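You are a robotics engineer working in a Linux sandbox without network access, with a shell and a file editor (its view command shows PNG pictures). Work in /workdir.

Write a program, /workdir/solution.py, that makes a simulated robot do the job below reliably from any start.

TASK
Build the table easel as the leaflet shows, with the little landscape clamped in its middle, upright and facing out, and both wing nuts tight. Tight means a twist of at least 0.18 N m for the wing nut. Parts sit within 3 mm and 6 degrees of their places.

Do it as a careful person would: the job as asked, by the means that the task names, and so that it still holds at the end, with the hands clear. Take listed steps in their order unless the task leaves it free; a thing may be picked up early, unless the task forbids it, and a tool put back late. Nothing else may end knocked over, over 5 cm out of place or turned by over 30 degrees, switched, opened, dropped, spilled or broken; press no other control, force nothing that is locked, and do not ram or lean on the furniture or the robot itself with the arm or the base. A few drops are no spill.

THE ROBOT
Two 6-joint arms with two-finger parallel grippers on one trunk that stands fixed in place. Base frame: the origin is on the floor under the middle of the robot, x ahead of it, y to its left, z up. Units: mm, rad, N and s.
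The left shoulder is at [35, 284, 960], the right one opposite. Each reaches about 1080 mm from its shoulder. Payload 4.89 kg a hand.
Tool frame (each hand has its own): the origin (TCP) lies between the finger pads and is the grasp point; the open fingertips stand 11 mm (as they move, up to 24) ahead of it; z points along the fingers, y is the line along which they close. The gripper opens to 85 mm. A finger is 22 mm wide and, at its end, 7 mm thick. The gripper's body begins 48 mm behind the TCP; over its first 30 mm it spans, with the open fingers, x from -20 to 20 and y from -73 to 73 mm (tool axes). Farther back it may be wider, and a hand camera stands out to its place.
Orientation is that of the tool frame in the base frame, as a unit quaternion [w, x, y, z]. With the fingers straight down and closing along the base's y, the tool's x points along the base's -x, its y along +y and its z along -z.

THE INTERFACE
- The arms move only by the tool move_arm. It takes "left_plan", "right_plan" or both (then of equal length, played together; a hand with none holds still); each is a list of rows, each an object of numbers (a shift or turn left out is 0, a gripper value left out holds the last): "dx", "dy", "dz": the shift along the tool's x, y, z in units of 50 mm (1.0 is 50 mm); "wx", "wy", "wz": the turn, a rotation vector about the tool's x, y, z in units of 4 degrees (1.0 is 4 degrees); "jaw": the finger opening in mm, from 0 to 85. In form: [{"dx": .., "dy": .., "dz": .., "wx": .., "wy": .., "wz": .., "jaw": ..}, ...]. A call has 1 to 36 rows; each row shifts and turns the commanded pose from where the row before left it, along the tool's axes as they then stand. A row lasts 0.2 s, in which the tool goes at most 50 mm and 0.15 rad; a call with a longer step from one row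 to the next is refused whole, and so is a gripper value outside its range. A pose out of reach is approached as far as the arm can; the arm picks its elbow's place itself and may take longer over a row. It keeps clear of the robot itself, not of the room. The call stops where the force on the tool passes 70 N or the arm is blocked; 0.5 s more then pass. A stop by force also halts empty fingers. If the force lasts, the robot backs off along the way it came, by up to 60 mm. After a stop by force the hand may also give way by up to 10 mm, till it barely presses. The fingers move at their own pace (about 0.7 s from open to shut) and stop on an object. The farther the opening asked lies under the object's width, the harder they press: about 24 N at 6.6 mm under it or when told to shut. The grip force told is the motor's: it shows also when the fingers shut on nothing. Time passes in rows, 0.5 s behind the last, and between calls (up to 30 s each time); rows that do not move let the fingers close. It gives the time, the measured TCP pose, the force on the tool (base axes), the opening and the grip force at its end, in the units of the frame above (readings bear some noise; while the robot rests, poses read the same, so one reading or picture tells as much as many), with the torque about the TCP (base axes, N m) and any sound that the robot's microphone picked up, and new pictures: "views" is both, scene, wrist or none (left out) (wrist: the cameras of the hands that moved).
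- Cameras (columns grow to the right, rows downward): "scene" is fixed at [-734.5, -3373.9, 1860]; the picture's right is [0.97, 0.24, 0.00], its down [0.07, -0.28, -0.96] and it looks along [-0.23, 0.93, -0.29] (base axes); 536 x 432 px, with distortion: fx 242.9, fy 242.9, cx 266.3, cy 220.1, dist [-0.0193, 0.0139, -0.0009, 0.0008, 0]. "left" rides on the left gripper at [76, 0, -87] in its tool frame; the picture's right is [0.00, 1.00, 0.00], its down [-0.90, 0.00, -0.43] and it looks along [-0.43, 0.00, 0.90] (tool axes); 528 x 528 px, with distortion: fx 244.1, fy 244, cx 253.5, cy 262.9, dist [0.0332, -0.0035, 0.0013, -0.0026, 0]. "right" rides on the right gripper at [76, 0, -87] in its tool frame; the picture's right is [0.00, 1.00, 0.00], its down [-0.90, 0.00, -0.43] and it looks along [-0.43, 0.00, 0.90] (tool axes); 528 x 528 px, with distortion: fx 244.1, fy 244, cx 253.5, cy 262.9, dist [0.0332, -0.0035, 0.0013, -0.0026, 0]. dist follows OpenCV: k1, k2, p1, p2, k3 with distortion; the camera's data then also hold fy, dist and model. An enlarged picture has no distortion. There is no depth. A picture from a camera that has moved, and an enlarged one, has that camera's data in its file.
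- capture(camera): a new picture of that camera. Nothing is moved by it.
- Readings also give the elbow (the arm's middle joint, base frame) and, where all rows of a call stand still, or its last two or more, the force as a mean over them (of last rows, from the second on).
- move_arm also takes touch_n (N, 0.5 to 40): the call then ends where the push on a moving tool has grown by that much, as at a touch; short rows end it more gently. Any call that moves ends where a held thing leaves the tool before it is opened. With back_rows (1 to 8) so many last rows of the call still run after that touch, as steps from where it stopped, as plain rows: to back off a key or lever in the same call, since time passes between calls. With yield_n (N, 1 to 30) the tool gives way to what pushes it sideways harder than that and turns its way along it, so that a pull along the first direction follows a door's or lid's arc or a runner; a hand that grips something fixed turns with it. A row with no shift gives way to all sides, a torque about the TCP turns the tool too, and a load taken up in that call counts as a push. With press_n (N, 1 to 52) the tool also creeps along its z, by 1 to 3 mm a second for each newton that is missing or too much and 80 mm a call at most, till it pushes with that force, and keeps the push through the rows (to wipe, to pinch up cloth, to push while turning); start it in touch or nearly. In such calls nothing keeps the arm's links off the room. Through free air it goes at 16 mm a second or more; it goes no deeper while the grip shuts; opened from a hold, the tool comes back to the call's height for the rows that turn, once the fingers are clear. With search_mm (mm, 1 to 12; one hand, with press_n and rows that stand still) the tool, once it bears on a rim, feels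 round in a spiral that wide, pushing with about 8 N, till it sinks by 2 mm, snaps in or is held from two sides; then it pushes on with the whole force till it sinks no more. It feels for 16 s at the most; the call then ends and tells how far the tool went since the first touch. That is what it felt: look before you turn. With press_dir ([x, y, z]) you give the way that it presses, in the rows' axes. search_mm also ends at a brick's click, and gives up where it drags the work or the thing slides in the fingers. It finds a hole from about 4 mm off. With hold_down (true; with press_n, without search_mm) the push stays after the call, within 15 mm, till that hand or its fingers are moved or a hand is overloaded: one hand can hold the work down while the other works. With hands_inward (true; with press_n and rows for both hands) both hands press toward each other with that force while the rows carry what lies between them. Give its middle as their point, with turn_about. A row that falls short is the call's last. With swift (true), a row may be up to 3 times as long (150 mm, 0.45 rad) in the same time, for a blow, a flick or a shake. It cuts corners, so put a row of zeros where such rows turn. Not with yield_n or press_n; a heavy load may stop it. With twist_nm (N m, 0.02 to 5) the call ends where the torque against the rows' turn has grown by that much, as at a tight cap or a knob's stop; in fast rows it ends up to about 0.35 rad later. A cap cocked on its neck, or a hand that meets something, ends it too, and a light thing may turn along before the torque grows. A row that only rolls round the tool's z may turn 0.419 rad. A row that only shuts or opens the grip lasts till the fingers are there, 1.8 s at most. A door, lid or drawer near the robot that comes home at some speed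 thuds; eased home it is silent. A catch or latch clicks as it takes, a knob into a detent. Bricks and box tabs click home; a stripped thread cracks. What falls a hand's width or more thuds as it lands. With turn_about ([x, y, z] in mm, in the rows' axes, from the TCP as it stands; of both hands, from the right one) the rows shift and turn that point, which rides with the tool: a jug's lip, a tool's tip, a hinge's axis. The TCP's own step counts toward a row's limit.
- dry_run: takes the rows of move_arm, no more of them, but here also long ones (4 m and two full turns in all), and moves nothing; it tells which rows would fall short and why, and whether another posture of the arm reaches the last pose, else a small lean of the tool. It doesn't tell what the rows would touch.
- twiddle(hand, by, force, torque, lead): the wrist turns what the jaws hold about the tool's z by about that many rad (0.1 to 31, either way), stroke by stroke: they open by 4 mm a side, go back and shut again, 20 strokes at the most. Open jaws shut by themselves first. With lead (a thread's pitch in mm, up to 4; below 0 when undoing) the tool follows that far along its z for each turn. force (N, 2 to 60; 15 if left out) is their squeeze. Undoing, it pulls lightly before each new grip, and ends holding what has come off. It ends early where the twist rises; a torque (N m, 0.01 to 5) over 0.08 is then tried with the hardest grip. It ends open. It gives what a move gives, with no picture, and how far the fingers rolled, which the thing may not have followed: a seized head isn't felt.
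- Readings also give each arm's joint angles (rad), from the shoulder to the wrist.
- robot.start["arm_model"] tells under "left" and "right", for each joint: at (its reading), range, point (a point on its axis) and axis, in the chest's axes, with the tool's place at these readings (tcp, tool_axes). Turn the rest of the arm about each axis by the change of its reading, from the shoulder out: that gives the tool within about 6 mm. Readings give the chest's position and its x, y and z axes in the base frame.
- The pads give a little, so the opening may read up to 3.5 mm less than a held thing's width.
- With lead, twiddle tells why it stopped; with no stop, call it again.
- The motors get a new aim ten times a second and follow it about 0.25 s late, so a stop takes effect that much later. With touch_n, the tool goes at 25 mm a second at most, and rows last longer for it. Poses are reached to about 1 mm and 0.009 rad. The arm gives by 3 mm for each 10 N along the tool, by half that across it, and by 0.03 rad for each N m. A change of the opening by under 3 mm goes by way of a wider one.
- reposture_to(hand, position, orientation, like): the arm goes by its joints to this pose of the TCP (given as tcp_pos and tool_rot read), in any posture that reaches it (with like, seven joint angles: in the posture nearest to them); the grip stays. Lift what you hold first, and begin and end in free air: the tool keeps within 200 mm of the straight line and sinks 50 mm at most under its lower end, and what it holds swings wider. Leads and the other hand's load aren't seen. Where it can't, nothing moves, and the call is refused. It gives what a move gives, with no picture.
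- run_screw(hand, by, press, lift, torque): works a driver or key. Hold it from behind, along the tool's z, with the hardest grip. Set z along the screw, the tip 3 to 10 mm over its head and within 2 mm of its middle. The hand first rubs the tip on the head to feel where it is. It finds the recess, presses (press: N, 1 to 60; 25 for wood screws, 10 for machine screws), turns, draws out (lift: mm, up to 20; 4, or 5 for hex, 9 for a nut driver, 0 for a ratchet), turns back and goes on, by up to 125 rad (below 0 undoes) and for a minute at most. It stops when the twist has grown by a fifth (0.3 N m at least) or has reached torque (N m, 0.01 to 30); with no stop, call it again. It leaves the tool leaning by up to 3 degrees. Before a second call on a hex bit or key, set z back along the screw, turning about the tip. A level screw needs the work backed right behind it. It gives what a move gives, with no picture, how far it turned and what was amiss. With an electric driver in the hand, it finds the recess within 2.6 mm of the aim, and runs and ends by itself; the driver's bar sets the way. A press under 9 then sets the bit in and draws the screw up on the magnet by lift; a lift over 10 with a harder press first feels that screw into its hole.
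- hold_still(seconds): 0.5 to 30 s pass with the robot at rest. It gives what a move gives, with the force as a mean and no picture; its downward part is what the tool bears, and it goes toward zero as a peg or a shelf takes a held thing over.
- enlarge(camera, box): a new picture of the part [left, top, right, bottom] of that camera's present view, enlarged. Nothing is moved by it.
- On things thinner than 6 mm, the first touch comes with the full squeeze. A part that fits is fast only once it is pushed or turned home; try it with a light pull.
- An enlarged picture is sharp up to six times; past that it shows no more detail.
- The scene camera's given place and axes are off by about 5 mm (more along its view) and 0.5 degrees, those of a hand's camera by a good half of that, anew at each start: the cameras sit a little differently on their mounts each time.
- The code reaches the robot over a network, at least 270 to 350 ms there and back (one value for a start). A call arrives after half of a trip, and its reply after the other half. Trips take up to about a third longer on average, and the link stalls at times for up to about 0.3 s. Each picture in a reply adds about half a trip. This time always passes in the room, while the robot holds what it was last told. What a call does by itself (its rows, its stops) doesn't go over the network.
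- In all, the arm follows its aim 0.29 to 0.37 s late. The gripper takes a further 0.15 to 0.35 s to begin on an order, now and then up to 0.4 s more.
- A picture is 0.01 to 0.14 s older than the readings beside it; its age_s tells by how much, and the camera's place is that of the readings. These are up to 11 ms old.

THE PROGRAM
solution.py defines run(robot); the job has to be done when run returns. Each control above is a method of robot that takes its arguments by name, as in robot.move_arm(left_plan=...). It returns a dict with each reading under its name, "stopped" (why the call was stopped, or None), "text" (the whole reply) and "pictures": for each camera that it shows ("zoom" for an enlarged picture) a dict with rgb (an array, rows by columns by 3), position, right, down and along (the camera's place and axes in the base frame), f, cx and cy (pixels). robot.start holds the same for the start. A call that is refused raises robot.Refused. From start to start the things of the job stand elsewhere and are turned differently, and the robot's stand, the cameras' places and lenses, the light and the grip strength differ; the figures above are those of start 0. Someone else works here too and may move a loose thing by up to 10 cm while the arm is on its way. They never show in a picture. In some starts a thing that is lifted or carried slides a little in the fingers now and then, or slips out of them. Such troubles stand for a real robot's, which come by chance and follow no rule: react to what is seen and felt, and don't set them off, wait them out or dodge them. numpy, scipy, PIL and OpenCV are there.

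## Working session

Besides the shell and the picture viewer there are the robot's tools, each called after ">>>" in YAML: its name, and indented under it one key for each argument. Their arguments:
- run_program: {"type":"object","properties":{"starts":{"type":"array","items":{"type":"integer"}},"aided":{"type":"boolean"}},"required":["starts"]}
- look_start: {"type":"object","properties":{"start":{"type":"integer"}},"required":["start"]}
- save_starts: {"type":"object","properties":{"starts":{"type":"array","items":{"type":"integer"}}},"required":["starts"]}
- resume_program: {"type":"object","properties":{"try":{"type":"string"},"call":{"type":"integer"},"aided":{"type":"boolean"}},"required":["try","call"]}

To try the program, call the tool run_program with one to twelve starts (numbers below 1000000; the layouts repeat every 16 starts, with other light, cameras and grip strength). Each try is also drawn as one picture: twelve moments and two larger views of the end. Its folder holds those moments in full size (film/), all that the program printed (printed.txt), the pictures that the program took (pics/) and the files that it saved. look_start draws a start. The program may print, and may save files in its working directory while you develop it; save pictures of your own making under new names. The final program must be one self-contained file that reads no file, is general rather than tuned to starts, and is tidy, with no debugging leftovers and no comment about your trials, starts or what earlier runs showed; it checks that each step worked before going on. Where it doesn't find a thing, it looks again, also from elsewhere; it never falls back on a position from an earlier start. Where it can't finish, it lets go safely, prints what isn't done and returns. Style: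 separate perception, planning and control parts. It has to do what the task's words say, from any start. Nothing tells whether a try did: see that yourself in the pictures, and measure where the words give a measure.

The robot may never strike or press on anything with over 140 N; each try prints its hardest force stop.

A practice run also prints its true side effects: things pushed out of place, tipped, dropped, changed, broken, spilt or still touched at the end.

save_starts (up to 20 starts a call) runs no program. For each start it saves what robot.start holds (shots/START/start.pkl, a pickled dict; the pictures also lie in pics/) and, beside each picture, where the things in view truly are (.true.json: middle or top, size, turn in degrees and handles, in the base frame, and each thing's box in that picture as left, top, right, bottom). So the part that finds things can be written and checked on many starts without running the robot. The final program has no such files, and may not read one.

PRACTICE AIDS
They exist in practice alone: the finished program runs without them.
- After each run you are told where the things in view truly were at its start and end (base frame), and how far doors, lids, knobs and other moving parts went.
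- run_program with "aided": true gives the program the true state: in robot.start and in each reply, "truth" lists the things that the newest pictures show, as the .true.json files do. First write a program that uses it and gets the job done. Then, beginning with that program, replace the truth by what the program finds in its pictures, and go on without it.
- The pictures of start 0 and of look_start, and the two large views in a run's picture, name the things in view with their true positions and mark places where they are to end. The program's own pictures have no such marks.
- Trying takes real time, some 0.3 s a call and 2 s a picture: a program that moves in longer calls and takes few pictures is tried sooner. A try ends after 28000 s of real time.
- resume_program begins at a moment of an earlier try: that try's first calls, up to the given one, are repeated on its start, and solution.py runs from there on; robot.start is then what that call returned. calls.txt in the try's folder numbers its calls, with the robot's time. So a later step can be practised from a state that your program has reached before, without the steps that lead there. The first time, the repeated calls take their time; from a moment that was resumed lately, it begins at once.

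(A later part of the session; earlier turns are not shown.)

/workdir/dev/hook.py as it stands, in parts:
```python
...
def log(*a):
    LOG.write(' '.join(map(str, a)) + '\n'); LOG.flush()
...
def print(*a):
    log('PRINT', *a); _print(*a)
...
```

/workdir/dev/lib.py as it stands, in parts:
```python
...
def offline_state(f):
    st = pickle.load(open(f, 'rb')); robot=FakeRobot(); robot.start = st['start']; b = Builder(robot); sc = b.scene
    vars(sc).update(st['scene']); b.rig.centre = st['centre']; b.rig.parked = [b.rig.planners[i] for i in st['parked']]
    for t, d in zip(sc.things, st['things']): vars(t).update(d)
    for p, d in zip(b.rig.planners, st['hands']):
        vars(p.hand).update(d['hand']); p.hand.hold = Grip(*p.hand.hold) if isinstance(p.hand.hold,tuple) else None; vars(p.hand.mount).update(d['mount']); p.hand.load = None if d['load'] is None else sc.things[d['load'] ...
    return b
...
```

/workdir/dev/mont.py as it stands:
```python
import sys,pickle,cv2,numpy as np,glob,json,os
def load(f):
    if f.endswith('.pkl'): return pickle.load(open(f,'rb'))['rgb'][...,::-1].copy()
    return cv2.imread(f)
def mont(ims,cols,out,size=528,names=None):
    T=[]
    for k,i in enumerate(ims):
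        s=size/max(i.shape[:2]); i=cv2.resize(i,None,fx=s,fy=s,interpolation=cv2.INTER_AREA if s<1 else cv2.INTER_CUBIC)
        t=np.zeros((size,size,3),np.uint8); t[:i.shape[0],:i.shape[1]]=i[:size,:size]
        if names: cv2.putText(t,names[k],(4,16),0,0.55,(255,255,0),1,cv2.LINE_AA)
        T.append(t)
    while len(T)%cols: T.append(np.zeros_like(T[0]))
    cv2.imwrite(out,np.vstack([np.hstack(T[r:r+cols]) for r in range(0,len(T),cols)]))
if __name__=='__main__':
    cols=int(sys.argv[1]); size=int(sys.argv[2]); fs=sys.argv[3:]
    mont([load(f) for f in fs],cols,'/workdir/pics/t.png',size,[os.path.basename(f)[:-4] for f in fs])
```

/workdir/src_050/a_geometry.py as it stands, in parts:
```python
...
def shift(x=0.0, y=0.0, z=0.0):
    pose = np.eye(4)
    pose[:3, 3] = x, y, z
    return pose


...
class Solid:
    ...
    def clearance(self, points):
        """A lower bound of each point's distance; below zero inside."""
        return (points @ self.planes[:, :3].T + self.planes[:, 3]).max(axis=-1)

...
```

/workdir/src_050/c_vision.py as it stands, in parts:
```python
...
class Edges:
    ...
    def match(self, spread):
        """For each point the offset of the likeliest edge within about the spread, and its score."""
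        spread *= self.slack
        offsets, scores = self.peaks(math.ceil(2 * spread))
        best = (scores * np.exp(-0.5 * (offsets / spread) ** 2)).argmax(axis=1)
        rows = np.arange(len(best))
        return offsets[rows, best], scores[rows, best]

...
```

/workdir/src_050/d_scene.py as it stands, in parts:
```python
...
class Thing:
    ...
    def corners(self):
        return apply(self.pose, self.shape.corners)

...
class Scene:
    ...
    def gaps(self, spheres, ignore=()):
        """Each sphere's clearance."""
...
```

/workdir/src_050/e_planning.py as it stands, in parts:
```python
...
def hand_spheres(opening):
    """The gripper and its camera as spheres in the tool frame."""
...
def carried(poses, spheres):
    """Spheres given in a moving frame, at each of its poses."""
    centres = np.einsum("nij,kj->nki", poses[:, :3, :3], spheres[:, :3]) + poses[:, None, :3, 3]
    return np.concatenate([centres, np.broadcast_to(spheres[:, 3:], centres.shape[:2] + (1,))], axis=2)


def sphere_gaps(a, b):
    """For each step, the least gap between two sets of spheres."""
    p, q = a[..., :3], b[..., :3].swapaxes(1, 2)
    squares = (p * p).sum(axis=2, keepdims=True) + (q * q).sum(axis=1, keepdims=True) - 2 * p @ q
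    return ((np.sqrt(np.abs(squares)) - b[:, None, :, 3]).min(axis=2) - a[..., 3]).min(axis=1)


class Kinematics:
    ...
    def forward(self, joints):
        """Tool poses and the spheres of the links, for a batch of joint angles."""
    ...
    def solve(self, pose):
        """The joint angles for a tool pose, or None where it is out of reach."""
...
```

```bash
cd /workdir && cat src/d_scene.py
```

```text
# ======================================================================================
# Perception, part 3: what is known of the things on the table.
# ======================================================================================

class Thing:
    """A part or other thing; its pose is None while it is lost or in a hand."""

    def __init__(self, kind):
        self.kind, self.shape = kind, SHAPES[kind]
        self.pose = None
        self.seat = None
        self.rest = RESTS[kind][0]

    @property
    def corners(self):
        return apply(self.pose, self.shape.corners)

    @property
    def middle(self):
        return (self.corners.min(axis=0) + self.corners.max(axis=0)) / 2


def upright_frame(shape, pose):
    """In the shape's frame: a frame under its middle with the axes of the robot's base."""
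    corners = apply(pose, shape.corners)
    return inv(pose) @ shift(*corners.mean(axis=0)[:2], corners[:, 2].min())


def sliding(shape, pose, distance, angle, height=0.0):
    """The freedom of a thing that may have slid and turned on the table."""
    return freedom_in(upright_frame(shape, pose), (distance, distance, height), (0, 0, angle))


def best_views(shape, pose, views, blockers, count=4):
    """The views that show most of a shape, largest."""
    def worth(view):
        edges = Edges(shape, pose, view, blockers)
        return np.linalg.norm(edges.pull, axis=1).sum()
    return sorted(views, key=worth, reverse=True)[:count] if len(views) > count else views


class Scene:
    """The table, the things on it, and the room that they leave."""

    CLUTTER_HEIGHT = 115.0
    LIKE, SURE = 0.62, 0.8    # likenesses that tell a thing, and that it lies flat
    # For some things a colour, the share of it that they should show, and the points on them that show it.
    MARKS = {"upright": (brassy, 0.25, box_corners((-1, 1), (-1, 1), (250, 256, 262))),
             "nut": (brassy, 0.25, np.vstack([circle((0, 0, 10.8), 5.5, 6), box_corners((-13, 13), (0,), (12, 15))])),
             "canvas": (painted, 0.25, box_corners((-60, -20, 20, 60), (-8.2,), (40, 70, 100))),
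             "leaflet": (papery, 0.7, np.array([(x, 0.53 * z - 96, z) for x in range(-190, 200, 38)
                                                for z in (15, 90, 165, 240)]))}
    SKY = box_corners(range(-70, 71, 20), (-8.2,), (80, 106, 112))

    def __init__(self, headroom, elbowroom):
        self.headroom = headroom    # the height under which all counts as taken until the table is surveyed
        self.elbowroom = elbowroom  # and how far an arm may reach until the leaflet has shown where the wall is
        self.table = None
        self.clutter = self.patch = self.wall = None
        self.shunned = []           # points of the table where a part could not be put down
        self.holder_empty = False
        kinds = "base canvas holder leaflet ledge clamp rail upright upright nut nut".split()
        self.things = [Thing(kind) for kind in kinds]
        self.base, self.canvas, self.holder, self.leaflet = self.things[:4]

    def of_kind(self, kind):
        return [thing for thing in self.things if thing.kind == kind]

    def placed(self, but=()):
        return [thing for thing in self.things if thing.pose is not None and thing not in but]

    def easel(self):
        return [self.base] + [thing for thing in self.things if thing.seat is not None]

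    def move_easel(self, pose):
        """Note a new pose of the base; the mounted parts go along."""
        motion = pose @ inv(self.base.pose)
        for part in self.easel():
            part.pose = motion @ part.pose

    def face_out(self):
        """The base is the same both ways round: call the side toward the robot and away from the leaflet its front."""
        if self.base.pose[:2, 1] @ (self.leaflet.pose[:2, 1] + unit(self.base.pose[:2, 3])) < 0:
            self.base.pose = self.base.pose @ turn("z", 180)

    def open_seats(self, kind):
        taken = [thing.seat[:3, 3] for thing in self.of_kind(kind) if thing.seat is not None]
        return [seat for seat in SEATS[kind] if not any(np.allclose(seat[:3, 3], spot) for spot in taken)]

    def seat_pose(self, kind, seat, spot):
        """Where a seat is, going by the parts that bear it, and of the two studs by that nearer to the spot."""
        if kind == "upright":
            return self.base.pose @ seat
        if kind == "canvas":
            ledge = self.of_kind("ledge")[0]
            pose = ledge.pose @ inv(ledge.seat) @ seat
            return pose @ shift(x=-(inv(self.base.pose) @ pose)[0, 3])
        if kind == "nut":
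            holes = apply(self.of_kind("rail")[0].pose, box_corners((-POST_X, POST_X), (0,), (RAIL_TOP,)))
            pose = self.base.pose @ seat
            pose[:2, 3] = min(holes, key=lambda hole: np.linalg.norm(hole - pose[:3, 3]))[:2]
            return pose
        posts = sorted(self.of_kind("upright"), key=lambda post: post.seat[0, 3])
        tips = [apply(post.pose, (0, 0, STUD_TIP)) for post in posts]
        across = self.of_kind("clamp")[0].pose[:3, 0] if kind == "rail" else tips[1] - tips[0]
        frame = shift(*np.mean(tips, axis=0)) @ turn("z", math.atan2(across[1], across[0]) / DEG) @ shift(z=-STUD_Z)
        if kind == "rail":
            near = np.argmin([np.linalg.norm(tip - spot) for tip in tips])
            frame[:3, 3] += tips[near] - apply(frame, (posts[near].seat[0, 3], 0, STUD_Z))
        return frame @ seat

    def blockers(self, *but):
        return [(thing.shape, thing.pose) for thing in self.placed(but)]

    def gaps(self, spheres, ignore=()):
        """Each sphere's clearance."""
        points = spheres[..., :3].reshape(-1, 3)
        gaps = points[:, 2] - (self.table if self.clutter is not None else self.headroom)
        if "table" in ignore:
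            gaps += 1000
        for thing in self.placed(ignore):
            local = apply(inv(thing.pose), points)
            near = (np.maximum(thing.shape.low - local, local - thing.shape.high) < 90).all(axis=1)
            for solid in thing.shape.solids if near.any() else ():
                gaps[near] = np.minimum(gaps[near], solid.clearance(local[near]))
        if self.wall is not None:
            gaps = np.minimum(gaps, self.wall_gaps(points))
        if self.clutter is not None:
            above = points[:, 2] - self.table - self.CLUTTER_HEIGHT
            low = above < 90
            beside = self.clutter.query(points[low, :2], distance_upper_bound=90)[0]
            gaps[low] = np.minimum(gaps[low], np.hypot(np.maximum(above[low], 0), beside) - 2)
        return gaps.reshape(spheres.shape[:-1]) - spheres[..., 3]

    def wall_gaps(self, points):
        """Clearance from the wall, and from the shelves and cupboards that may line it on either side of the work."""
        x, y, z = apply(inv(self.wall), points).T
        shelves, cupboards = -150 - y, np.maximum(-370 - y, z - 350)
        return np.minimum(110 - y, np.maximum(630 - np.abs(x), np.minimum(shelves, cupboards)))

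    def mark_ground(self):
        """Note the patch of the table that the things have shown to be there, and the wall behind the leaflet.

        The long things lie roughly square to that wall.
        """
        long_things = [inv(self.leaflet.pose) @ thing.pose for thing in self.placed(self.of_kind("nut") + [self.holder])]
        square = np.angle(np.exp(4j * DEG * np.array([heading(pose) for pose in long_things])).sum(), deg=True) / 4
        self.wall = self.leaflet.pose @ turn("z", square)
        corners = np.vstack([thing.corners for thing in self.placed([self.leaflet])])[:, :2]
        self.patch = ConvexHull(corners).equations

    def overhang(self, points):
        """How far each point lies outside the patch."""
        return (points[..., :2] @ self.patch[:, :2].T + self.patch[:, 2]).max(axis=-1)

    def supports(self, thing, poses):
        """At which of these poses the middle half of a thing lies over the patch."""
        core = (thing.shape.corners + thing.shape.corners.mean(axis=0)) / 2
        return self.overhang(np.einsum("nij,kj->nki", poses[:, :3, :3], core) + poses[:, None, :3, 3]).max(axis=1) < 0

    def patch_points(self):
        points = Ground(self.base.middle, 500, 22.0).level(self.table).reshape(-1, 3)
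        return points[self.overhang(points) < -10]

    def spots(self, thing):
        """Points of the patch with some room around them for a thing."""
        points = self.patch_points()
        for spot in self.shunned:
            points = points[np.linalg.norm(points - spot, axis=1) > 70]
        return points[self.gaps(np.c_[points + 10 * UP, 0 * points[:, 0]], [thing, "table"]) > 20]

    def map_clutter(self, views):
        ground = Ground(self.base.middle, 640, 4.0)
        patches = vivid_patches(views, ground, self.table, self.blockers())
        self.clutter = cKDTree(np.vstack([patches, ground.xy[0, 0] - 1e4]))

    def is_taken(self, thing, pose):
        """Whether the thing, at this pose, would lie in another."""
        points = apply(pose, thing.shape.points[::5] * 0.8 + thing.shape.corners.mean(axis=0) * 0.2)
        inside = np.zeros(len(points), bool)
        for other in self.placed([thing, self.holder]):
            for solid in other.shape.solids:
                inside |= solid.clearance(apply(inv(other.pose), points)) < 2.0
        return inside.mean() > (0.4 if thing.kind in ("nut", "canvas") else 0.12)

    def likeness(self, thing, pose, views):
        """How well the views bear out the thing at a pose, from 0 to 1: by its edges, and its colour if it tells."""
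        blockers = self.blockers(thing)
        score = agreement(thing.shape, pose, best_views(thing.shape, pose, views, blockers), blockers)
        if thing is self.leaflet:
            score *= 1.2    # its upper edges hardly show against a pale wall
        if thing.kind in self.MARKS:
            colour = self.colouring(thing, pose, views)
            score *= 0.8 if colour is None else 0.5 + 0.5 * colour
        return score

    def colouring(self, thing, pose, views):
        """How well the views show a thing's telling colour at a pose, from 0 to 1. None if they hardly show its place."""
        test, full, points = self.MARKS[thing.kind]
        opaque = [(thing.shape, pose)] if thing in (self.canvas, self.leaflet) else []
        share = colour_share(test, pose, points, views, self.blockers(thing) + opaque)
        return share and ramp(share, 0.4 * full, full)

    def turn_canvas(self, views):
        """Set the canvas's pose by its painting: paint in front and sky above. Returns whether that turned it."""
        canvas, pose = self.canvas, self.canvas.pose
        front, back = (self.colouring(canvas, pose @ turn("z", yaw), views) for yaw in (0, 180))
        if (0.3 if back is None else back) > (0.3 if front is None else front):
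            pose = pose @ turn("z", 180)
        inverted = pose @ shift(z=canvas.shape.high[2]) @ turn("y", 180)
        sky, land = (colour_share(bluish, way, self.SKY, views, self.blockers()) for way in (pose, inverted))
        if sky is not None and land is not None and land > sky + 0.03:
            pose = inverted
        if pose is canvas.pose:
            return False
        self.put(canvas, pose)
        canvas.seat = None
        return True

    def places(self, thing, rest, views, centre, radius):
        blockers = self.blockers(thing)
        if thing is self.leaflet:
            return leaflet_places(views, Ground(centre, radius + 100, 4.0), self.table, 6, blockers)
        if thing.kind == "nut":
            places = nut_places(views, Ground(centre, radius), self.table, 7, blockers)
            yaws = (0,) if lean(rest) < 45 else (-30, 0, 30, 150, 180, 210)
            return [place @ turn("z", yaw) for place in places for yaw in yaws]
        yaws = np.arange(0, 360 if thing.kind in ONE_SIDED else 180, 2.5)
        places = outline_places(thing.shape, rest, yaws, views, Ground(centre, radius), self.table, 7)
        return places + [place @ turn("z", 180) for place in places if thing.kind in ONE_SIDED]

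    def fit_resting(self, thing, guess, views):
        """The pose near a guess at which the views show a thing that rests on the table."""
        distance, angle = {"nut": (3, 8), "leaflet": (10, 1.5)}.get(thing.kind, (3, 1.5))
        blockers = self.blockers(thing)
        return fit_pose(thing.shape, guess, best_views(thing.shape, guess, views, blockers),
                        sliding(thing.shape, guess, distance, angle), blockers)

    def rests(self, thing):
        """How a thing may rest unless it has toppled."""
        return [shift(z=HOLDER_FLOOR)] if thing is self.canvas and not self.holder_empty else RESTS[thing.kind]

    def candidates(self, thing, views, centre, radius, rests=None):
        """Poses on the table at which the views may show a thing, as (likeness, pose), best first."""
        guesses = [place @ rest for rest in rests or self.rests(thing)
                   for place in self.places(thing, rest, views, centre, radius)]
        poses = [self.fit_resting(thing, guess, views) for guess in guesses if not self.is_taken(thing, guess)]
        return sorted(((self.likeness(thing, pose, views), pose) for pose in poses), key=first, reverse=True)

    def fit_fallen(self, thing, guess, views):
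        """The pose near a rough guess at which the views show a thing that may lean on another."""
        doubts = {"nut": [(2, 2, 2), (14, 14, 8)], "canvas": [(6, 9, 6), (11, 3, 8)]}
        shifts, turns = np.array(doubts.get(thing.kind, [(10, 4, 5), (4, 4, 3)]))
        blockers = self.blockers(thing)
        views = best_views(thing.shape, guess, views, blockers)
        for loose in (1.0, 0.5, 0.25) if thing is self.canvas else (1.0, 0.5):
            freedom = freedom_in(shift(*thing.shape.corners.mean(axis=0)), loose * shifts, loose * turns)
            guess = fit_pose(thing.shape, guess, views, freedom, blockers)
        return guess

    def fallen_part(self, part, views, centre, radius):
        """Poses at which the views may show a part that has toppled or leans on another, as (likeness, pose)."""
        found = self.candidates(part, views, centre, radius, self.rests(part) + TOPPLED[part.kind])
        if found and found[0][0] < self.SURE:
            poses = [self.fit_fallen(part, pose, views) for _, pose in found[:6]]
            found += [(self.likeness(part, pose, views) - 0.05, pose) for pose in poses if is_propped(part.kind, pose)]
        return found

    def fallen_canvas(self, canvas, views, centre, radius):
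        """The same for the canvas, which is so large that it mostly comes to lie on other things."""
        face_down, _, on_end = TOPPLED["canvas"][1:4]
        found = self.candidates(canvas, views, centre, radius, self.rests(canvas) + [on_end])
        if not found or found[0][0] < self.SURE:
            places = canvas_places(views, Ground(centre, radius + 100, 4.0), self.table, 2, self.blockers(canvas))
            rests = [raised(face_down, 12)] + [resting("canvas", turn("x", tilt)) for tilt in (55, 125)]
            guesses = [pose for _, pose in found[:3]] + [place @ rest for place in places for rest in rests]
            poses = [self.fit_fallen(canvas, guess, views) for guess in guesses]
            poses += [pose @ turn("z", 180) for pose in poses]
            found += [(self.likeness(canvas, pose, views), pose) for pose in poses]
        return found

    def suspects(self, thing, views, centre, radius):
        """The best pose at each place where the views may show a fallen thing, as (likeness, pose), best first."""
        shape, blockers = thing.shape, self.blockers(thing)
        search = self.fallen_part if thing is not self.canvas else self.fallen_canvas if self.holder_empty else self.candidates
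        found = search(thing, views, centre, radius)
        found = sorted((pair for pair in found if not self.is_taken(thing, pair[1])), key=first, reverse=True)
        best = []
        while found:
            middles = np.array([apply(pose, shape.corners.mean(axis=0)) for _, pose in found])
            here = np.linalg.norm(middles - middles[0], axis=1) < 30
            rivals = [pair for pair in itertools.compress(found, here) if pair[0] > found[0][0] - 0.15]
            views_here = best_views(shape, found[0][1], views, blockers)
            best.append(max(rivals, key=lambda pair: evidence(shape, pair[1], views_here, blockers)))
            found = list(itertools.compress(found, ~here))
        return best

    def find(self, things, views, centre, radius):
        """Look for the lost ones of these things. Returns those that are still lost."""
        for kind in dict.fromkeys(thing.kind for thing in things if thing.pose is None):
            lost = [thing for thing in things if thing.kind == kind and thing.pose is None]
            for likeness, pose in self.candidates(lost[0], views, centre, radius):
                if lost and likeness > self.LIKE and not self.is_taken(lost[0], pose):
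                    self.put(lost.pop(0), pose)
        return [thing for thing in things if thing.pose is None]

    def put(self, thing, pose):
        """Note where a loose thing lies. The canvas's holder is under it until it is first taken out."""
        thing.pose = pose
        thing.rest = nearest_rest(thing.kind, pose)
        if thing is self.canvas and not self.holder_empty:
            self.holder.pose = raised(pose, -HOLDER_FLOOR)
```

```bash
cd /workdir && export OMP_NUM_THREADS=1 && cat > dev/q1.py <<'EOF'
from lib import *
b=offline_state('/workdir/runs/050_start209/state_64.pkl'); pl=b.rig.planners[0]; h=pl.hand; sc=b.scene
tool=h.aim@shift(z=45); print(tool)
q=pl.arm.solve(tool); print(q)
poses,trunk,fore,wrist=pl.arm.forward(q)
print('fore',fore[0]); print('wrist',wrist[0])
hand=carried(poses,hand_spheres(20))
print('gaps fore',sc.gaps(fore)); print('gaps wrist',sc.gaps(wrist))
print('stand',pl.STAND.clearance(fore[...,:3])-fore[...,3])
print('hand-fore',sphere_gaps(hand,fore[:,:-1]), sphere_gaps(hand,fore))
for t in sc.things: print(t.kind,t.middle, t.corners[:,2].max())
print(np.array(sc.clutter.data).shape)
import matplotlib; matplotlib.use('Agg')
EOF
cd dev && python3 q1.py; cat ../runs/050_start209/printed.txt | tail -30
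```

```text
[[  0.36   0.64  -0.67 650.63]
 [  0.31  -0.76  -0.57  86.9 ]
 [ -0.88  -0.    -0.47 824.09]
 [  0.     0.     0.     1.  ]]
[ 0.08  0.99  1.04  1.11  0.9  -2.7 ]
fore [[ 414.57  391.21 1192.68   46.  ]
 [ 458.31  387.67 1170.88   46.  ]
 [ 502.05  384.13 1149.07   46.  ]
 [ 545.79  380.59 1127.27   46.  ]
 [ 589.52  377.05 1105.46   46.  ]
 [ 633.26  373.51 1083.66   46.  ]
 [ 677.    369.97 1061.85   46.  ]
 [ 720.74  366.43 1040.05   46.  ]
 [ 764.47  362.89 1018.24   46.  ]]
wrist [[ 765.68  377.84 1018.24   46.  ]
 [ 761.68  328.34 1018.24   46.  ]
 [ 757.67  278.83 1018.24   46.  ]
 [ 753.66  229.32 1018.24   46.  ]
 [ 741.65  230.29 1034.2    46.  ]
 [ 765.67  228.35 1002.3    46.  ]
 [ 789.69  226.4   970.41   46.  ]
 [ 813.71  224.46  938.51   46.  ]
 [ 827.18  235.82  947.96   45.  ]
 [ 790.13  204.57  921.97   45.  ]]
gaps fore [[133.22 166.99 200.75 209.72 181.7  153.68  64.54  32.38   0.21]]
gaps wrist [[-10.71  25.45  61.6   97.76 111.28  84.25  57.23  30.21  20.37  50.19]]
stand [[349.68 327.88 306.07 339.79 383.52 427.26 471.   514.74 558.47]]
hand-fore [139.2] [118.26]
base [667.52  28.6  742.51] 763.0088457748996
canvas [865.37 -85.41 791.76] 856.3614343783393
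holder [865.37 -85.41 731.11] 740.8614343783393
leaflet [897.95 241.08 853.36] 985.8614343783393
ledge [ 563.   -114.94  736.11] 750.8614343783393
clamp [ 848.21 -190.95  733.11] 744.8614343783393
rail [ 749.57 -215.61  728.01] 734.8614343783393
upright [631.97  70.7  860.28] 993.5342898813783
upright [703.35 -13.07 860.36] 993.6297799226145
nut [828.34  75.46 730.56] 739.7614343783392
nut [ 695.83 -271.36  730.56] 739.7614343783392
(3638, 2)
The easel is built.
calls 274 cpu 47 real 572Traceback (most recent call last):
  File "/workdir/dev/q1.py", line 13, in <module>
    import matplotlib; matplotlib.use('Agg')
    ^^^^^^^^^^^^^^^^^
ModuleNotFoundError: No module named 'matplotlib'
```

```bash
cd /workdir && cat > dev/q2.py <<'EOF'
import glob,re,collections,numpy as np
out=collections.defaultdict(list)
for f in sorted(glob.glob('/workdir/runs/0[345]*/log.txt')):
    L=open(f).read().split('\n')
    for i,l in enumerate(L):
        if l.startswith('> sight'):
            last=None;kind=None
            for m in L[i+1:i+12]:
                g=re.match(r'\s+fit (\w+) moved \[(.*?)\] agree ([\d.]+)',m)
                if g:
                    if kind is None: kind=g.group(1)
                    if g.group(1)!=kind: break
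                    last=np.array(g.group(2).replace('-',' -').split(),float)
                elif 'EXTRA' not in m: break
            if last is not None: out[kind].append((np.linalg.norm(last[3:]),np.linalg.norm(last[:3]),f.split('/')[-2],last))
for k,v in out.items():
    v.sort(key=lambda x:-x[0]); print(k,len(v),'>2deg',sum(x[0]>2 for x in v))
    for x in v[:8]: print('   ',x[2],x[3])
EOF
python3 dev/q2.py; grep -h "^PRINT" runs/04[0-9]*/log.txt runs/050*/log.txt | grep -v calls | sort | uniq -c | sort -rn
```

```text
upright 210 >2deg 17
    045_start1012 [ 0.5 16.5 -6.5 11.1 -0.   0. ]
    050_start209 [0.2 7.4 0.5 6.8 0.  0. ]
    033_start10 [0.2 4.7 3.9 6.2 0.  0. ]
    033_start10 [-0.  -7.7 -3.8 -5.9  0.   0. ]
    031_start10 [ 0.5  5.5  3.6  5.6 -0.   0. ]
    034_start106 [ 0.3  1.6 -7.   5.3 -0.  -0. ]
    031_start10 [ 0.1 -6.2 -3.4 -5.2  0.   0. ]
    034_start106 [-0.1  5.5 -5.9  4.5 -0.  -0. ]
ledge 95 >2deg 1
    050_start209 [ 0.5 -1.1 -7.7 -2.4 -0.2 -0.1]
    031_start10 [-0.6 -1.8 -0.2 -0.9  0.  -0. ]
    046_start188 [-0.1 -1.1 -0.3 -0.8 -0.3 -0. ]
    050_start212 [-0.6 -1.4 -0.2 -0.8  0.2  0.1]
    040_start112 [-0.6 -0.5 -3.9 -0.8  0.1 -0. ]
    045_start180 [-0.8 -0.8  1.   0.5  0.5  0.2]
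    033_start3 [ 0.2 -0.1 -4.9 -0.7 -0.1 -0.1]
    043_start142 [-1.2 -0.7 -0.4 -0.1  0.7 -0. ]
canvas 73 >2deg 1
    040_start112 [ 5.8  0.1 -3.9 -0.  -2.5 -0. ]
    033_start6 [-3.5 -0.3 -1.8 -0.   1.5 -0. ]
    040_start101 [-2.7 -0.2 -4.8  0.   1.5 -0. ]
    040_start108 [  3.3  -0.2 -12.5   0.   -1.1   0. ]
    047_start188 [ 3.1  0.9 -0.3 -0.  -0.8 -0. ]
    040_start102 [-3.5  1.1 -0.7  0.   0.7 -0.1]
    031_start1 [-1.4  0.1  0.8 -0.   0.7 -0. ]
    040_start111 [ 1.2 -0.5  0.2 -0.  -0.7  0. ]
clamp 51 >2deg 4
    045_start164 [ 1.4 -0.3 -8.7  0.  -7.2 -0.1]
    045_start1012 [ 1.7 -0.  -6.3  0.  -4.8  0.1]
    050_start212 [ 1.2  0.5 -3.9  0.  -3.7  0. ]
    040_start108 [-0.4  0.  -3.  -0.   3.1  0. ]
    040_start108 [-0.1 -0.   0.1 -0.   1.   0. ]
    033_start10 [ 1.1 -0.4 -0.5 -0.  -0.8  0. ]
    040_start108 [-0.   0.   0.1  0.   0.6 -0. ]
    033_start6 [-0.4 -0.4  0.2  0.  -0.4 -0. ]
rail 50 >2deg 0
    040_start109 [ 0.1  0.5 -1.3  0.  -0.8  0. ]
    040_start112 [ 0.9 -0.1 -1.7 -0.  -0.7 -0. ]
    040_start108 [-0.3 -0.8  0.6 -0.   0.5 -0. ]
    040_start115 [ 0.4 -0.2 -1.1 -0.  -0.5 -0. ]
    050_start215 [ 0.  -0.2  0.5 -0.   0.4  0.1]
    033_start10 [-1.  -1.  -0.1 -0.   0.4  0. ]
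    033_start8 [-0.3 -0.1  0.5 -0.  -0.3 -0. ]
    034_start114 [-0.   0.1  0.1  0.   0.3 -0. ]
nut 78 >2deg 8
    050_start217 [-0.2  0.2  0.4  0.  -0.3 -7.6]
    050_start219 [-0.4 -0.5  0.3 -0.1 -0.1  7.4]
    045_start1005 [ 0.  -0.2  0.4  0.  -0.2 -7.2]
    031_start11 [-0.1 -0.5  0.3 -0.  -0.5 -6.5]
    040_start112 [ 0.5 -0.1  0.   0.  -0.3 -5.6]
    050_start212 [ 0.2 -0.5  0.4 -0.   0.1  5.2]
    050_start217 [-0.1  0.2  0.4  0.  -0.2 -4.5]
    050_start214 [ 2.4 -1.3  2.  -0.2 -2.9 -0.1]
     52 PRINT The easel is built.
     33 PRINT the canvas slipped out of the fingers
     16 PRINT no hand can get at the canvas
     12 PRINT no hand can get at the ledge
      9 PRINT the upright slipped out of the fingers
      5 PRINT the rail slipped out of the fingers
      5 PRINT the nut slipped out of the fingers
      5 PRINT the ledge is lost
      4 PRINT the ledge slipped out of the fingers
      4 PRINT <run_path>.Trouble: the ledge could not be mounted
      2 PRINT the clamp slipped out of the fingers
      2 PRINT the canvas could not be mounted
      2 PRINT Not done: canvas not mounted
      1 PRINT the upright is lost
      1 PRINT the right arm was stopped in row 4 (right hand): the arm was blocked; the commanded pose is now the measured one
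      1 PRINT the fingers missed the clamp
      1 PRINT the easel was not where it had been
      1 PRINT the clamp does not go in
      1 PRINT the canvas does not sit in the fingers as it should
      1 PRINT [[942.0, -64.0, 791.0], -32.0, 0, [726.0, 856.0]]
      1 PRINT [[912.0, -16.0, 754.0], -52.0, 95, [736.0, 773.0]]
      1 PRINT [[900.0, -91.0, 791.0], -32.0, 0, [726.0, 856.0]]
      1 PRINT [[899.0, -75.0, 791.0], -56.0, 0, [726.0, 856.0]]
      1 PRINT [[887.0, 65.0, 796.0], -43.0, 7, [720.0, 872.0]]
      1 PRINT [[870.0, -52.0, 747.0], -28.0, 103, [720.0, 774.0]]
      1 PRINT [[865.0, -97.0, 751.0], 3.0, 89, [740.0, 762.0]]
      1 PRINT [[828.0, -198.0, 752.0], 19.0, 90, [744.0, 760.0]]
      1 PRINT [[816.0, -101.0, 808.0], -44.0, 5, [735.0, 881.0]]
      1 PRINT [[796.0, -148.0, 809.0], -55.0, 0, [744.0, 874.0]]
      1 PRINT [[716.0, -155.0, 785.0], -33.0, 0, [720.0, 850.0]]
      1 PRINT [[641.0, -677.0, 746.0], -88.0, 106, [720.0, 772.0]]
      1 PRINT [[604.0, -623.0, 742.0], -93.0, 103, [720.0, 764.0]]
      1 PRINT [[582.0, -63.0, 740.0], -70.0, 90, [720.0, 761.0]]
      1 PRINT [[574.0, -651.0, 743.0], -87.0, 104, [720.0, 767.0]]
      1 PRINT [[572.0, -680.0, 744.0], -90.0, 102, [720.0, 768.0]]
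      1 PRINT [[521.0, -563.0, 769.0], -101.0, 48, [719.0, 818.0]]
      1 PRINT [[388.0, -535.0, 736.0], -85.0, 97, [720.0, 752.0]]
      1 PRINT [[371.0, -15.0, 728.0], -122.0, 90, [720.0, 736.0]]
      1 PRINT [[300.0, -464.0, 736.0], -87.0, 98, [720.0, 753.0]]
```

```bash
cd /workdir && cat src/h_looking.py
```

```text
# ======================================================================================
# Control, part 2: taking the cameras to where they can find and follow things.
# ======================================================================================

# How far each part may sit off in its seat: shifts (mm) and turns (degrees) along its axes.
PLAY = {"upright": ((0.25, 0.25, 0.3), (0.5, 0.6, 0.7)), "ledge": ((0.6, 0.6, 0.4), (0.5, 0.3, 0.4)),
        "canvas": ((2.0, 0.7, 0.4), (1.0, 0.3, 0.5)), "clamp": ((0.6, 0.6, 0.4), (0.5, 0.3, 0.4)),
        "rail": ((1.0, 1.0, 0.4), (0.4, 0.3, 0.8)), "nut": ((0.5, 0.5, 1.0), (1.0, 1.0, 4.0))}
SAG = 0.3    # degrees by which the weight on the ledge draws the uprights forward in their mortises


class Looker:
    """Keeps the scene true to the table."""

    def __init__(self, rig):
        self.rig, self.scene = rig, rig.scene
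        self.random = np.random.default_rng(0)
        self.vouched = None    # a thing that shows poorly from close by, but that a search found in its place

    def visit(self, planner, options, take):
        """Go to each (tool pose, joint angles) option, the nearest next, and take pictures there."""
        options, views = list(options), []
        while options:
            pose, _ = options.pop(int(np.argmin([planner.travel(joints) for _, joints in options])))
            try:
                self.rig.go(planner, pose)
            except NoWay as trouble:
                print(trouble)
                continue
            views.append(take())
        return views

    def ring(self, planner, centre):
        """Wide views outward from over a point of the table, four ways."""
        options = []
        for bearing in range(0, 360, 90):
            for radius in (300, 220, 140):
                target = centre + apply(turn("z", bearing), (radius, 0, 0))
                poses = planner.view_poses(target, (470,), (20,), (bearing + 180, bearing + 160, bearing + 200))
                if poses:
                    options.append(poses[0])
                    break
        return self.visit(planner, options, planner.hand.picture)

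    def measure_table(self, planner):
        """Two views side by side, and the level on which they agree."""
        hand, target = planner.hand, self.rig.centre - 280 * UP
        options = planner.view_poses(target, (470, 520), (20,))
        if not options:
            raise Trouble("there is no place to see the table from")
        pose, _ = min(options, key=lambda option: planner.travel(option[1]))
        inward = unit((planner.arm.foot - pose[:3, 3]) * (1, 1, 0))
        views = []
        for spot in (pose, shift(*(110 * np.cross(UP, inward) + 15 * inward)) @ pose):
            self.rig.go(planner, spot, 85.0)
            views.append(hand.picture())
        return views, table_height(views, target)

    def find_base(self, views, centre):
        """The base, and with it the table's true height, which may lie a little off the centre's."""
        scene, base, best = self.scene, self.scene.base, (0.0, None)
        for offset in (-6, -20, 8, -34):
            scene.table = centre[2] + offset
            for _, pose in scene.candidates(base, views, centre, 400)[:2]:
                pose = fit_pose(base.shape, pose, views, sliding(base.shape, pose, 3, 1, 6))
                best = max(best, (scene.likeness(base, pose, views), pose), key=first)
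            if best[0] > 0.6:
                break
        if best[0] < 0.35:
            raise Trouble("the base is not to be seen")
        base.pose = best[1]
        scene.table = base.pose[2, 3]

    def look_around_base(self, planner):
        """Wide and close views of the base from five places, as unlike as the arm can reach."""
        hand, base = planner.hand, self.scene.base
        options = planner.view_poses(base.middle, (400, 480, 560), (10, 35, 52))

        def novelty(option):
            pose = option[0]
            return min(gap_between(pose, other)[1] + 1.5 * lean(inv(pose) @ other) for other, _ in chosen) \
                - 0.05 * np.linalg.norm(pose[:3, 3] - base.middle)

        chosen = sorted(options, key=lambda option: planner.travel(option[1]))[:1]
        while len(chosen) < min(5, len(options)):
            chosen.append(max(options, key=novelty))
        views = self.visit(planner, chosen, lambda: (hand.picture(), hand.close_up(base.corners, 20)))
        if len(views) < 2:
            raise Trouble(f"the {hand.side} hand cannot see the base")
        return zip(*views)

    def calibrate(self, planner):
        """Look at the base from several sides and correct the camera's mount. Returns the wide views."""
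        scene, base, mount = self.scene, self.scene.base, planner.hand.mount
        for _ in range(3):
            wide, close = self.look_around_base(planner)
            blockers = scene.blockers(base)
            pose = fit_pose(base.shape, base.pose, wide, sliding(base.shape, base.pose, 10, 2, 12), blockers)
            pose = calibrate(mount, base.shape, pose, close, sliding(base.shape, pose, 5, 2, 5), blockers)
            if agreement(base.shape, pose, close, blockers) > 0.6:
                scene.move_easel(pose)
                mount.table_colour = table_colour(wide, pose[:3, 3], pose[2, 3])
                planner.hand.calibrated = True
                return list(wide)
            mount.correction = np.eye(4)
            self.find_easel(wide)
        raise Trouble(f"the {planner.hand.side} hand's views of the base do not agree")

    def survey(self):
        """Find the table and all things on it."""
        scene, planner = self.scene, self.rig.surveyor()
        views, level = self.measure_table(planner)
        centre = np.r_[self.rig.centre[:2], level]
        scene.headroom = level + SHAPES["leaflet"].high[2] + 10
        views += self.ring(planner, centre)
        self.find_base(views, centre)
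        views += self.calibrate(planner)
        scene.table = scene.base.pose[2, 3]
        lost = scene.find([thing for thing in scene.things if thing is not scene.holder], views, centre, 560)
        if lost:
            views += self.look_over(planner, scene.base.middle, 3) + self.ring(planner, scene.base.middle)
            lost = scene.find(lost, views, scene.base.middle, 560)
        for thing in scene.leaflet, scene.canvas:
            if thing.pose is None:
                raise Trouble(f"the {thing.kind} is not to be seen")
        scene.map_clutter(views)
        scene.mark_ground()
        for thing in lost:
            if self.examine(planner, thing, views, scene.base.middle, 560):
                scene.mark_ground()

    def check_loose(self, planner, thing):
        """Fit a thing on the table anew from close by, or else search for it. Returns whether it was in its place."""
        scene, views = self.scene, [planner.hand.close_up(thing.corners)]
        freedom = sliding(thing.shape, thing.pose, 3.0, 8.0 if thing.kind == "nut" else 2.0, 0.5)
        pose = fit_pose(thing.shape, thing.pose, views, freedom, scene.blockers(thing))
        vouched, self.vouched = self.vouched, None
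        moved = np.linalg.norm(apply(pose, thing.shape.corners) - thing.corners, axis=1).mean()
        if scene.likeness(thing, pose, views) > (0.36 if moved < 6 else scene.LIKE):
            scene.put(thing, pose)
        elif thing is not vouched:
            middle = thing.middle
            self.relocate(planner, thing, middle)
            self.vouched = thing if np.linalg.norm(thing.middle - middle) < 5 else None
            return False
        return True

    def look_over(self, planner, centre, count, take=None):
        """Views of a point of the table, wide unless told otherwise, from a few places as unlike as the arm can reach."""
        options = planner.view_poses(centre, (340, 430, 520), (10, 30, 45))
        chosen = sorted(options, key=lambda option: planner.travel(option[1]))[:1]

        def novelty(option):
            eye = (option[0] @ planner.hand.mount.camera)[:3, 3]
            apart = min(np.linalg.norm(eye - (other @ planner.hand.mount.camera)[:3, 3]) for other, _ in chosen)
            return min(apart, 220) - 0.4 * np.linalg.norm(eye - centre) - 30 * planner.travel(option[1])

        while len(chosen) < min(count, len(options)):
            chosen.append(max(options, key=novelty))
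        return self.visit(planner, chosen, take or planner.hand.picture)

    def sweep(self, planner):
        """Wide views all over the table, from other sides each time."""
        points = self.random.permutation(self.scene.patch_points())
        options = [planner.view_poses(point, (430, 520), (10, 25)) for point in points[spread_out(points, 8)]]
        return self.visit(planner, [some[self.random.integers(len(some))] for some in options if some], planner.hand.picture)

    def relocate(self, planner, thing, near):
        """Find a thing that is not where it was: near that point first, then all over the table."""
        scene, centre = self.scene, np.r_[near[:2], self.scene.table]
        thing.pose = None
        views = self.look_over(planner, centre, 2)
        if self.is_seated(thing, views) or self.examine(planner, thing, views, centre, 240):
            return
        views += self.sweep(planner)
        if not self.is_seated(thing, views) and not self.examine(planner, thing, views, scene.base.middle, 560):
            raise Trouble(f"the {thing.kind} is lost")

    def examine(self, planner, thing, views, centre, radius):
        """Go through the places where the views may show a lost thing, from close by if in doubt.

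        Returns whether the thing was found.
        """
        scene = self.scene
        for likeness, pose in scene.suspects(thing, views, centre, radius)[:3]:
            if 0.3 < likeness < 0.76 or likeness > 0.3 and flips_from(thing.kind, pose):
                corners = apply(pose, thing.shape.corners)
                middle, size = corners.mean(axis=0), np.ptp(corners, axis=0).max()
                close = self.look_over(planner, middle, 2, functools.partial(planner.hand.close_up, corners, 25.0))
                likeness, pose = (close and scene.suspects(thing, close, middle, 25 + size * 0.6) or [(0.0, None)])[0]
            if likeness > scene.LIKE:
                scene.put(thing, pose)
                if thing is scene.canvas:
                    self.check_facing(planner)
                return True
        return False

    def check_facing(self, planner):
        """See which way round the canvas is, from before it if the arm gets there. If wrong, it is not mounted."""
        canvas = self.scene.canvas
        options = planner.view_poses(canvas.middle, (300, 380, 460), (35, 50))

        def effort(option):
            eye = (option[0] @ planner.hand.mount.camera)[:3, 3]
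            frontal = unit(canvas.middle - eye) @ canvas.pose[:3, 1]
            return abs(frontal) < 0.45, frontal < 0, planner.travel(option[1])

        for _ in range(2):
            if not self.scene.turn_canvas(self.visit(planner, sorted(options, key=effort)[:1], planner.hand.picture)):
                break

    def is_seated(self, thing, views):
        """Whether a lost part has dropped into its seat; if so, that is noted."""
        scene = self.scene
        for seat in scene.open_seats(thing.kind) if thing.kind != "nut" else ():
            pose = fit_pose(thing.shape, scene.base.pose @ seat, views, freedom_in(np.eye(4), (1.5,) * 3, (1,) * 3),
                            scene.blockers())
            if scene.likeness(thing, pose, views) > scene.LIKE:
                thing.pose, thing.seat = pose, seat
                return True
        return False

    def find_easel(self, views):
        """Find the base, which is not where it was."""
        scene, parts = self.scene, self.scene.easel()
        poses = [part.pose for part in parts]
        for part in parts:
            part.pose = None
        found = scene.candidates(scene.base, views, poses[0][:3, 3], 240)
        for part, pose in zip(parts, poses):
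            part.pose = pose
        if not found or found[0][0] < 0.4:
            raise Trouble("the base is lost")
        scene.move_easel(max((found[0][1], found[0][1] @ turn("z", 180)), key=lambda pose: pose[:3, 0] @ poses[0][:3, 0]))

    def relocate_easel(self):
        """See where the easel stands, with a hand whose view no part blocks."""
        planner = next(planner for planner in self.rig.planners if not planner.hand.load)
        views = self.look_over(planner, self.scene.base.middle, 3)
        if self.fit_easel(planner.hand, views, ()) < 0.55:
            self.find_easel(views)

    def fit_load(self, hand, views):
        """Fit the held part anew, from farther off if it has slid. Returns how well it agrees with the views."""
        shape, guess, blockers = hand.load.shape, views[-1].tool @ hand.held, self.scene.blockers()
        turns = {"ledge": (1.0, 1.5, 0.3), "nut": (0.5, 1.5, 4.0)}.get(hand.load.kind, (0.1, 1.5, 0.1))
        best, score, strained = guess, -1.0, False
        for loose in (1.0, 3.0, 7.0):
            freedom = freedom_in(inv(hand.held), (1.5 * loose, 0.7, 1.2 * loose), np.multiply(turns, (1, loose, 1)))
            pose = fit_pose(shape, guess, views, freedom, blockers)
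            share = agreement(shape, pose, views, blockers)
            if share > score + (-0.03 if strained else 0.06 + loose / 70):
                best, score = pose, share
            strained = gap_between(guess, best)[0] > 2 * loose
            if score > 0.8 and not strained:
                break
        hand.hold = hand.hold._replace(pose=inv(best) @ views[-1].tool)
        return score

    def fit_easel(self, hand, views, kinds):
        """Fit the base anew, and then the mounted parts of these kinds. Returns how well the easel agrees."""
        scene, base = self.scene, self.scene.base
        load = [(hand.load.shape, hand.tool @ hand.held)] if hand.load else []
        blockers = scene.blockers(base) + load
        pose, score = base.pose, -1.0
        for loose in (1.0, 4.0):
            fitted = fit_pose(base.shape, base.pose, views, sliding(base.shape, base.pose, loose, loose / 2, 0.3), blockers)
            share = agreement(base.shape, fitted, views, blockers, credit=3.0)
            if share > score + 0.08:
                pose, score = fitted, share
            if score > 0.85:
                break
        scene.move_easel(pose)
        outlines = visible_edges(base.shape, pose, views, blockers)
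        sag = 0.0 if scene.open_seats("ledge") else SAG
        for part in scene.easel():
            if part.kind in kinds:
                blockers = scene.blockers(part) + load
                guess = base.pose @ turn("x", sag) @ part.seat if part.kind == "upright" else part.pose
                part.pose = fit_pose(part.shape, guess, views, freedom_in(np.eye(4), *PLAY[part.kind]), blockers)
                outlines += visible_edges(part.shape, part.pose, views, blockers)
        return share_found(outlines, credit=3.0)

    def fit_stud(self, hand, seat, views):
        """A nut's seat, moved from the middle of the rail's hole to where the stud stands in it."""
        freedom = freedom_in(np.eye(4), (1.0, 1.0, 0.2), ())
        pose = fit_pose(SHAPES["stud"], seat, views, freedom, [(hand.load.shape, hand.tool @ hand.held)])
        return raised(pose, seat[2, 3] - pose[2, 3])

    def fit_mounted(self, hand, part):
        """Fit a part that was just mounted. Returns its shift from its seat, or None if it is not to be seen there."""
        views, scene = [hand.picture()], self.scene
        self.fit_easel(hand, views, ())
        blockers, guess, score = scene.blockers(part), part.pose, -1.0
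        for loose in (1.0, 3.0, 9.0):
            shifts, turns = PLAY[part.kind]
            shifts = np.multiply(shifts, (min(loose, 4.0), 1, loose))
            pose = fit_pose(part.shape, guess, views, freedom_in(np.eye(4), shifts, turns), blockers)
            share = agreement(part.shape, pose, views, blockers)
            if share > score + 0.1:
                part.pose, score = pose, share
        return (inv(scene.base.pose) @ part.pose - part.seat)[:3, 3] if score > 0.3 else None
```

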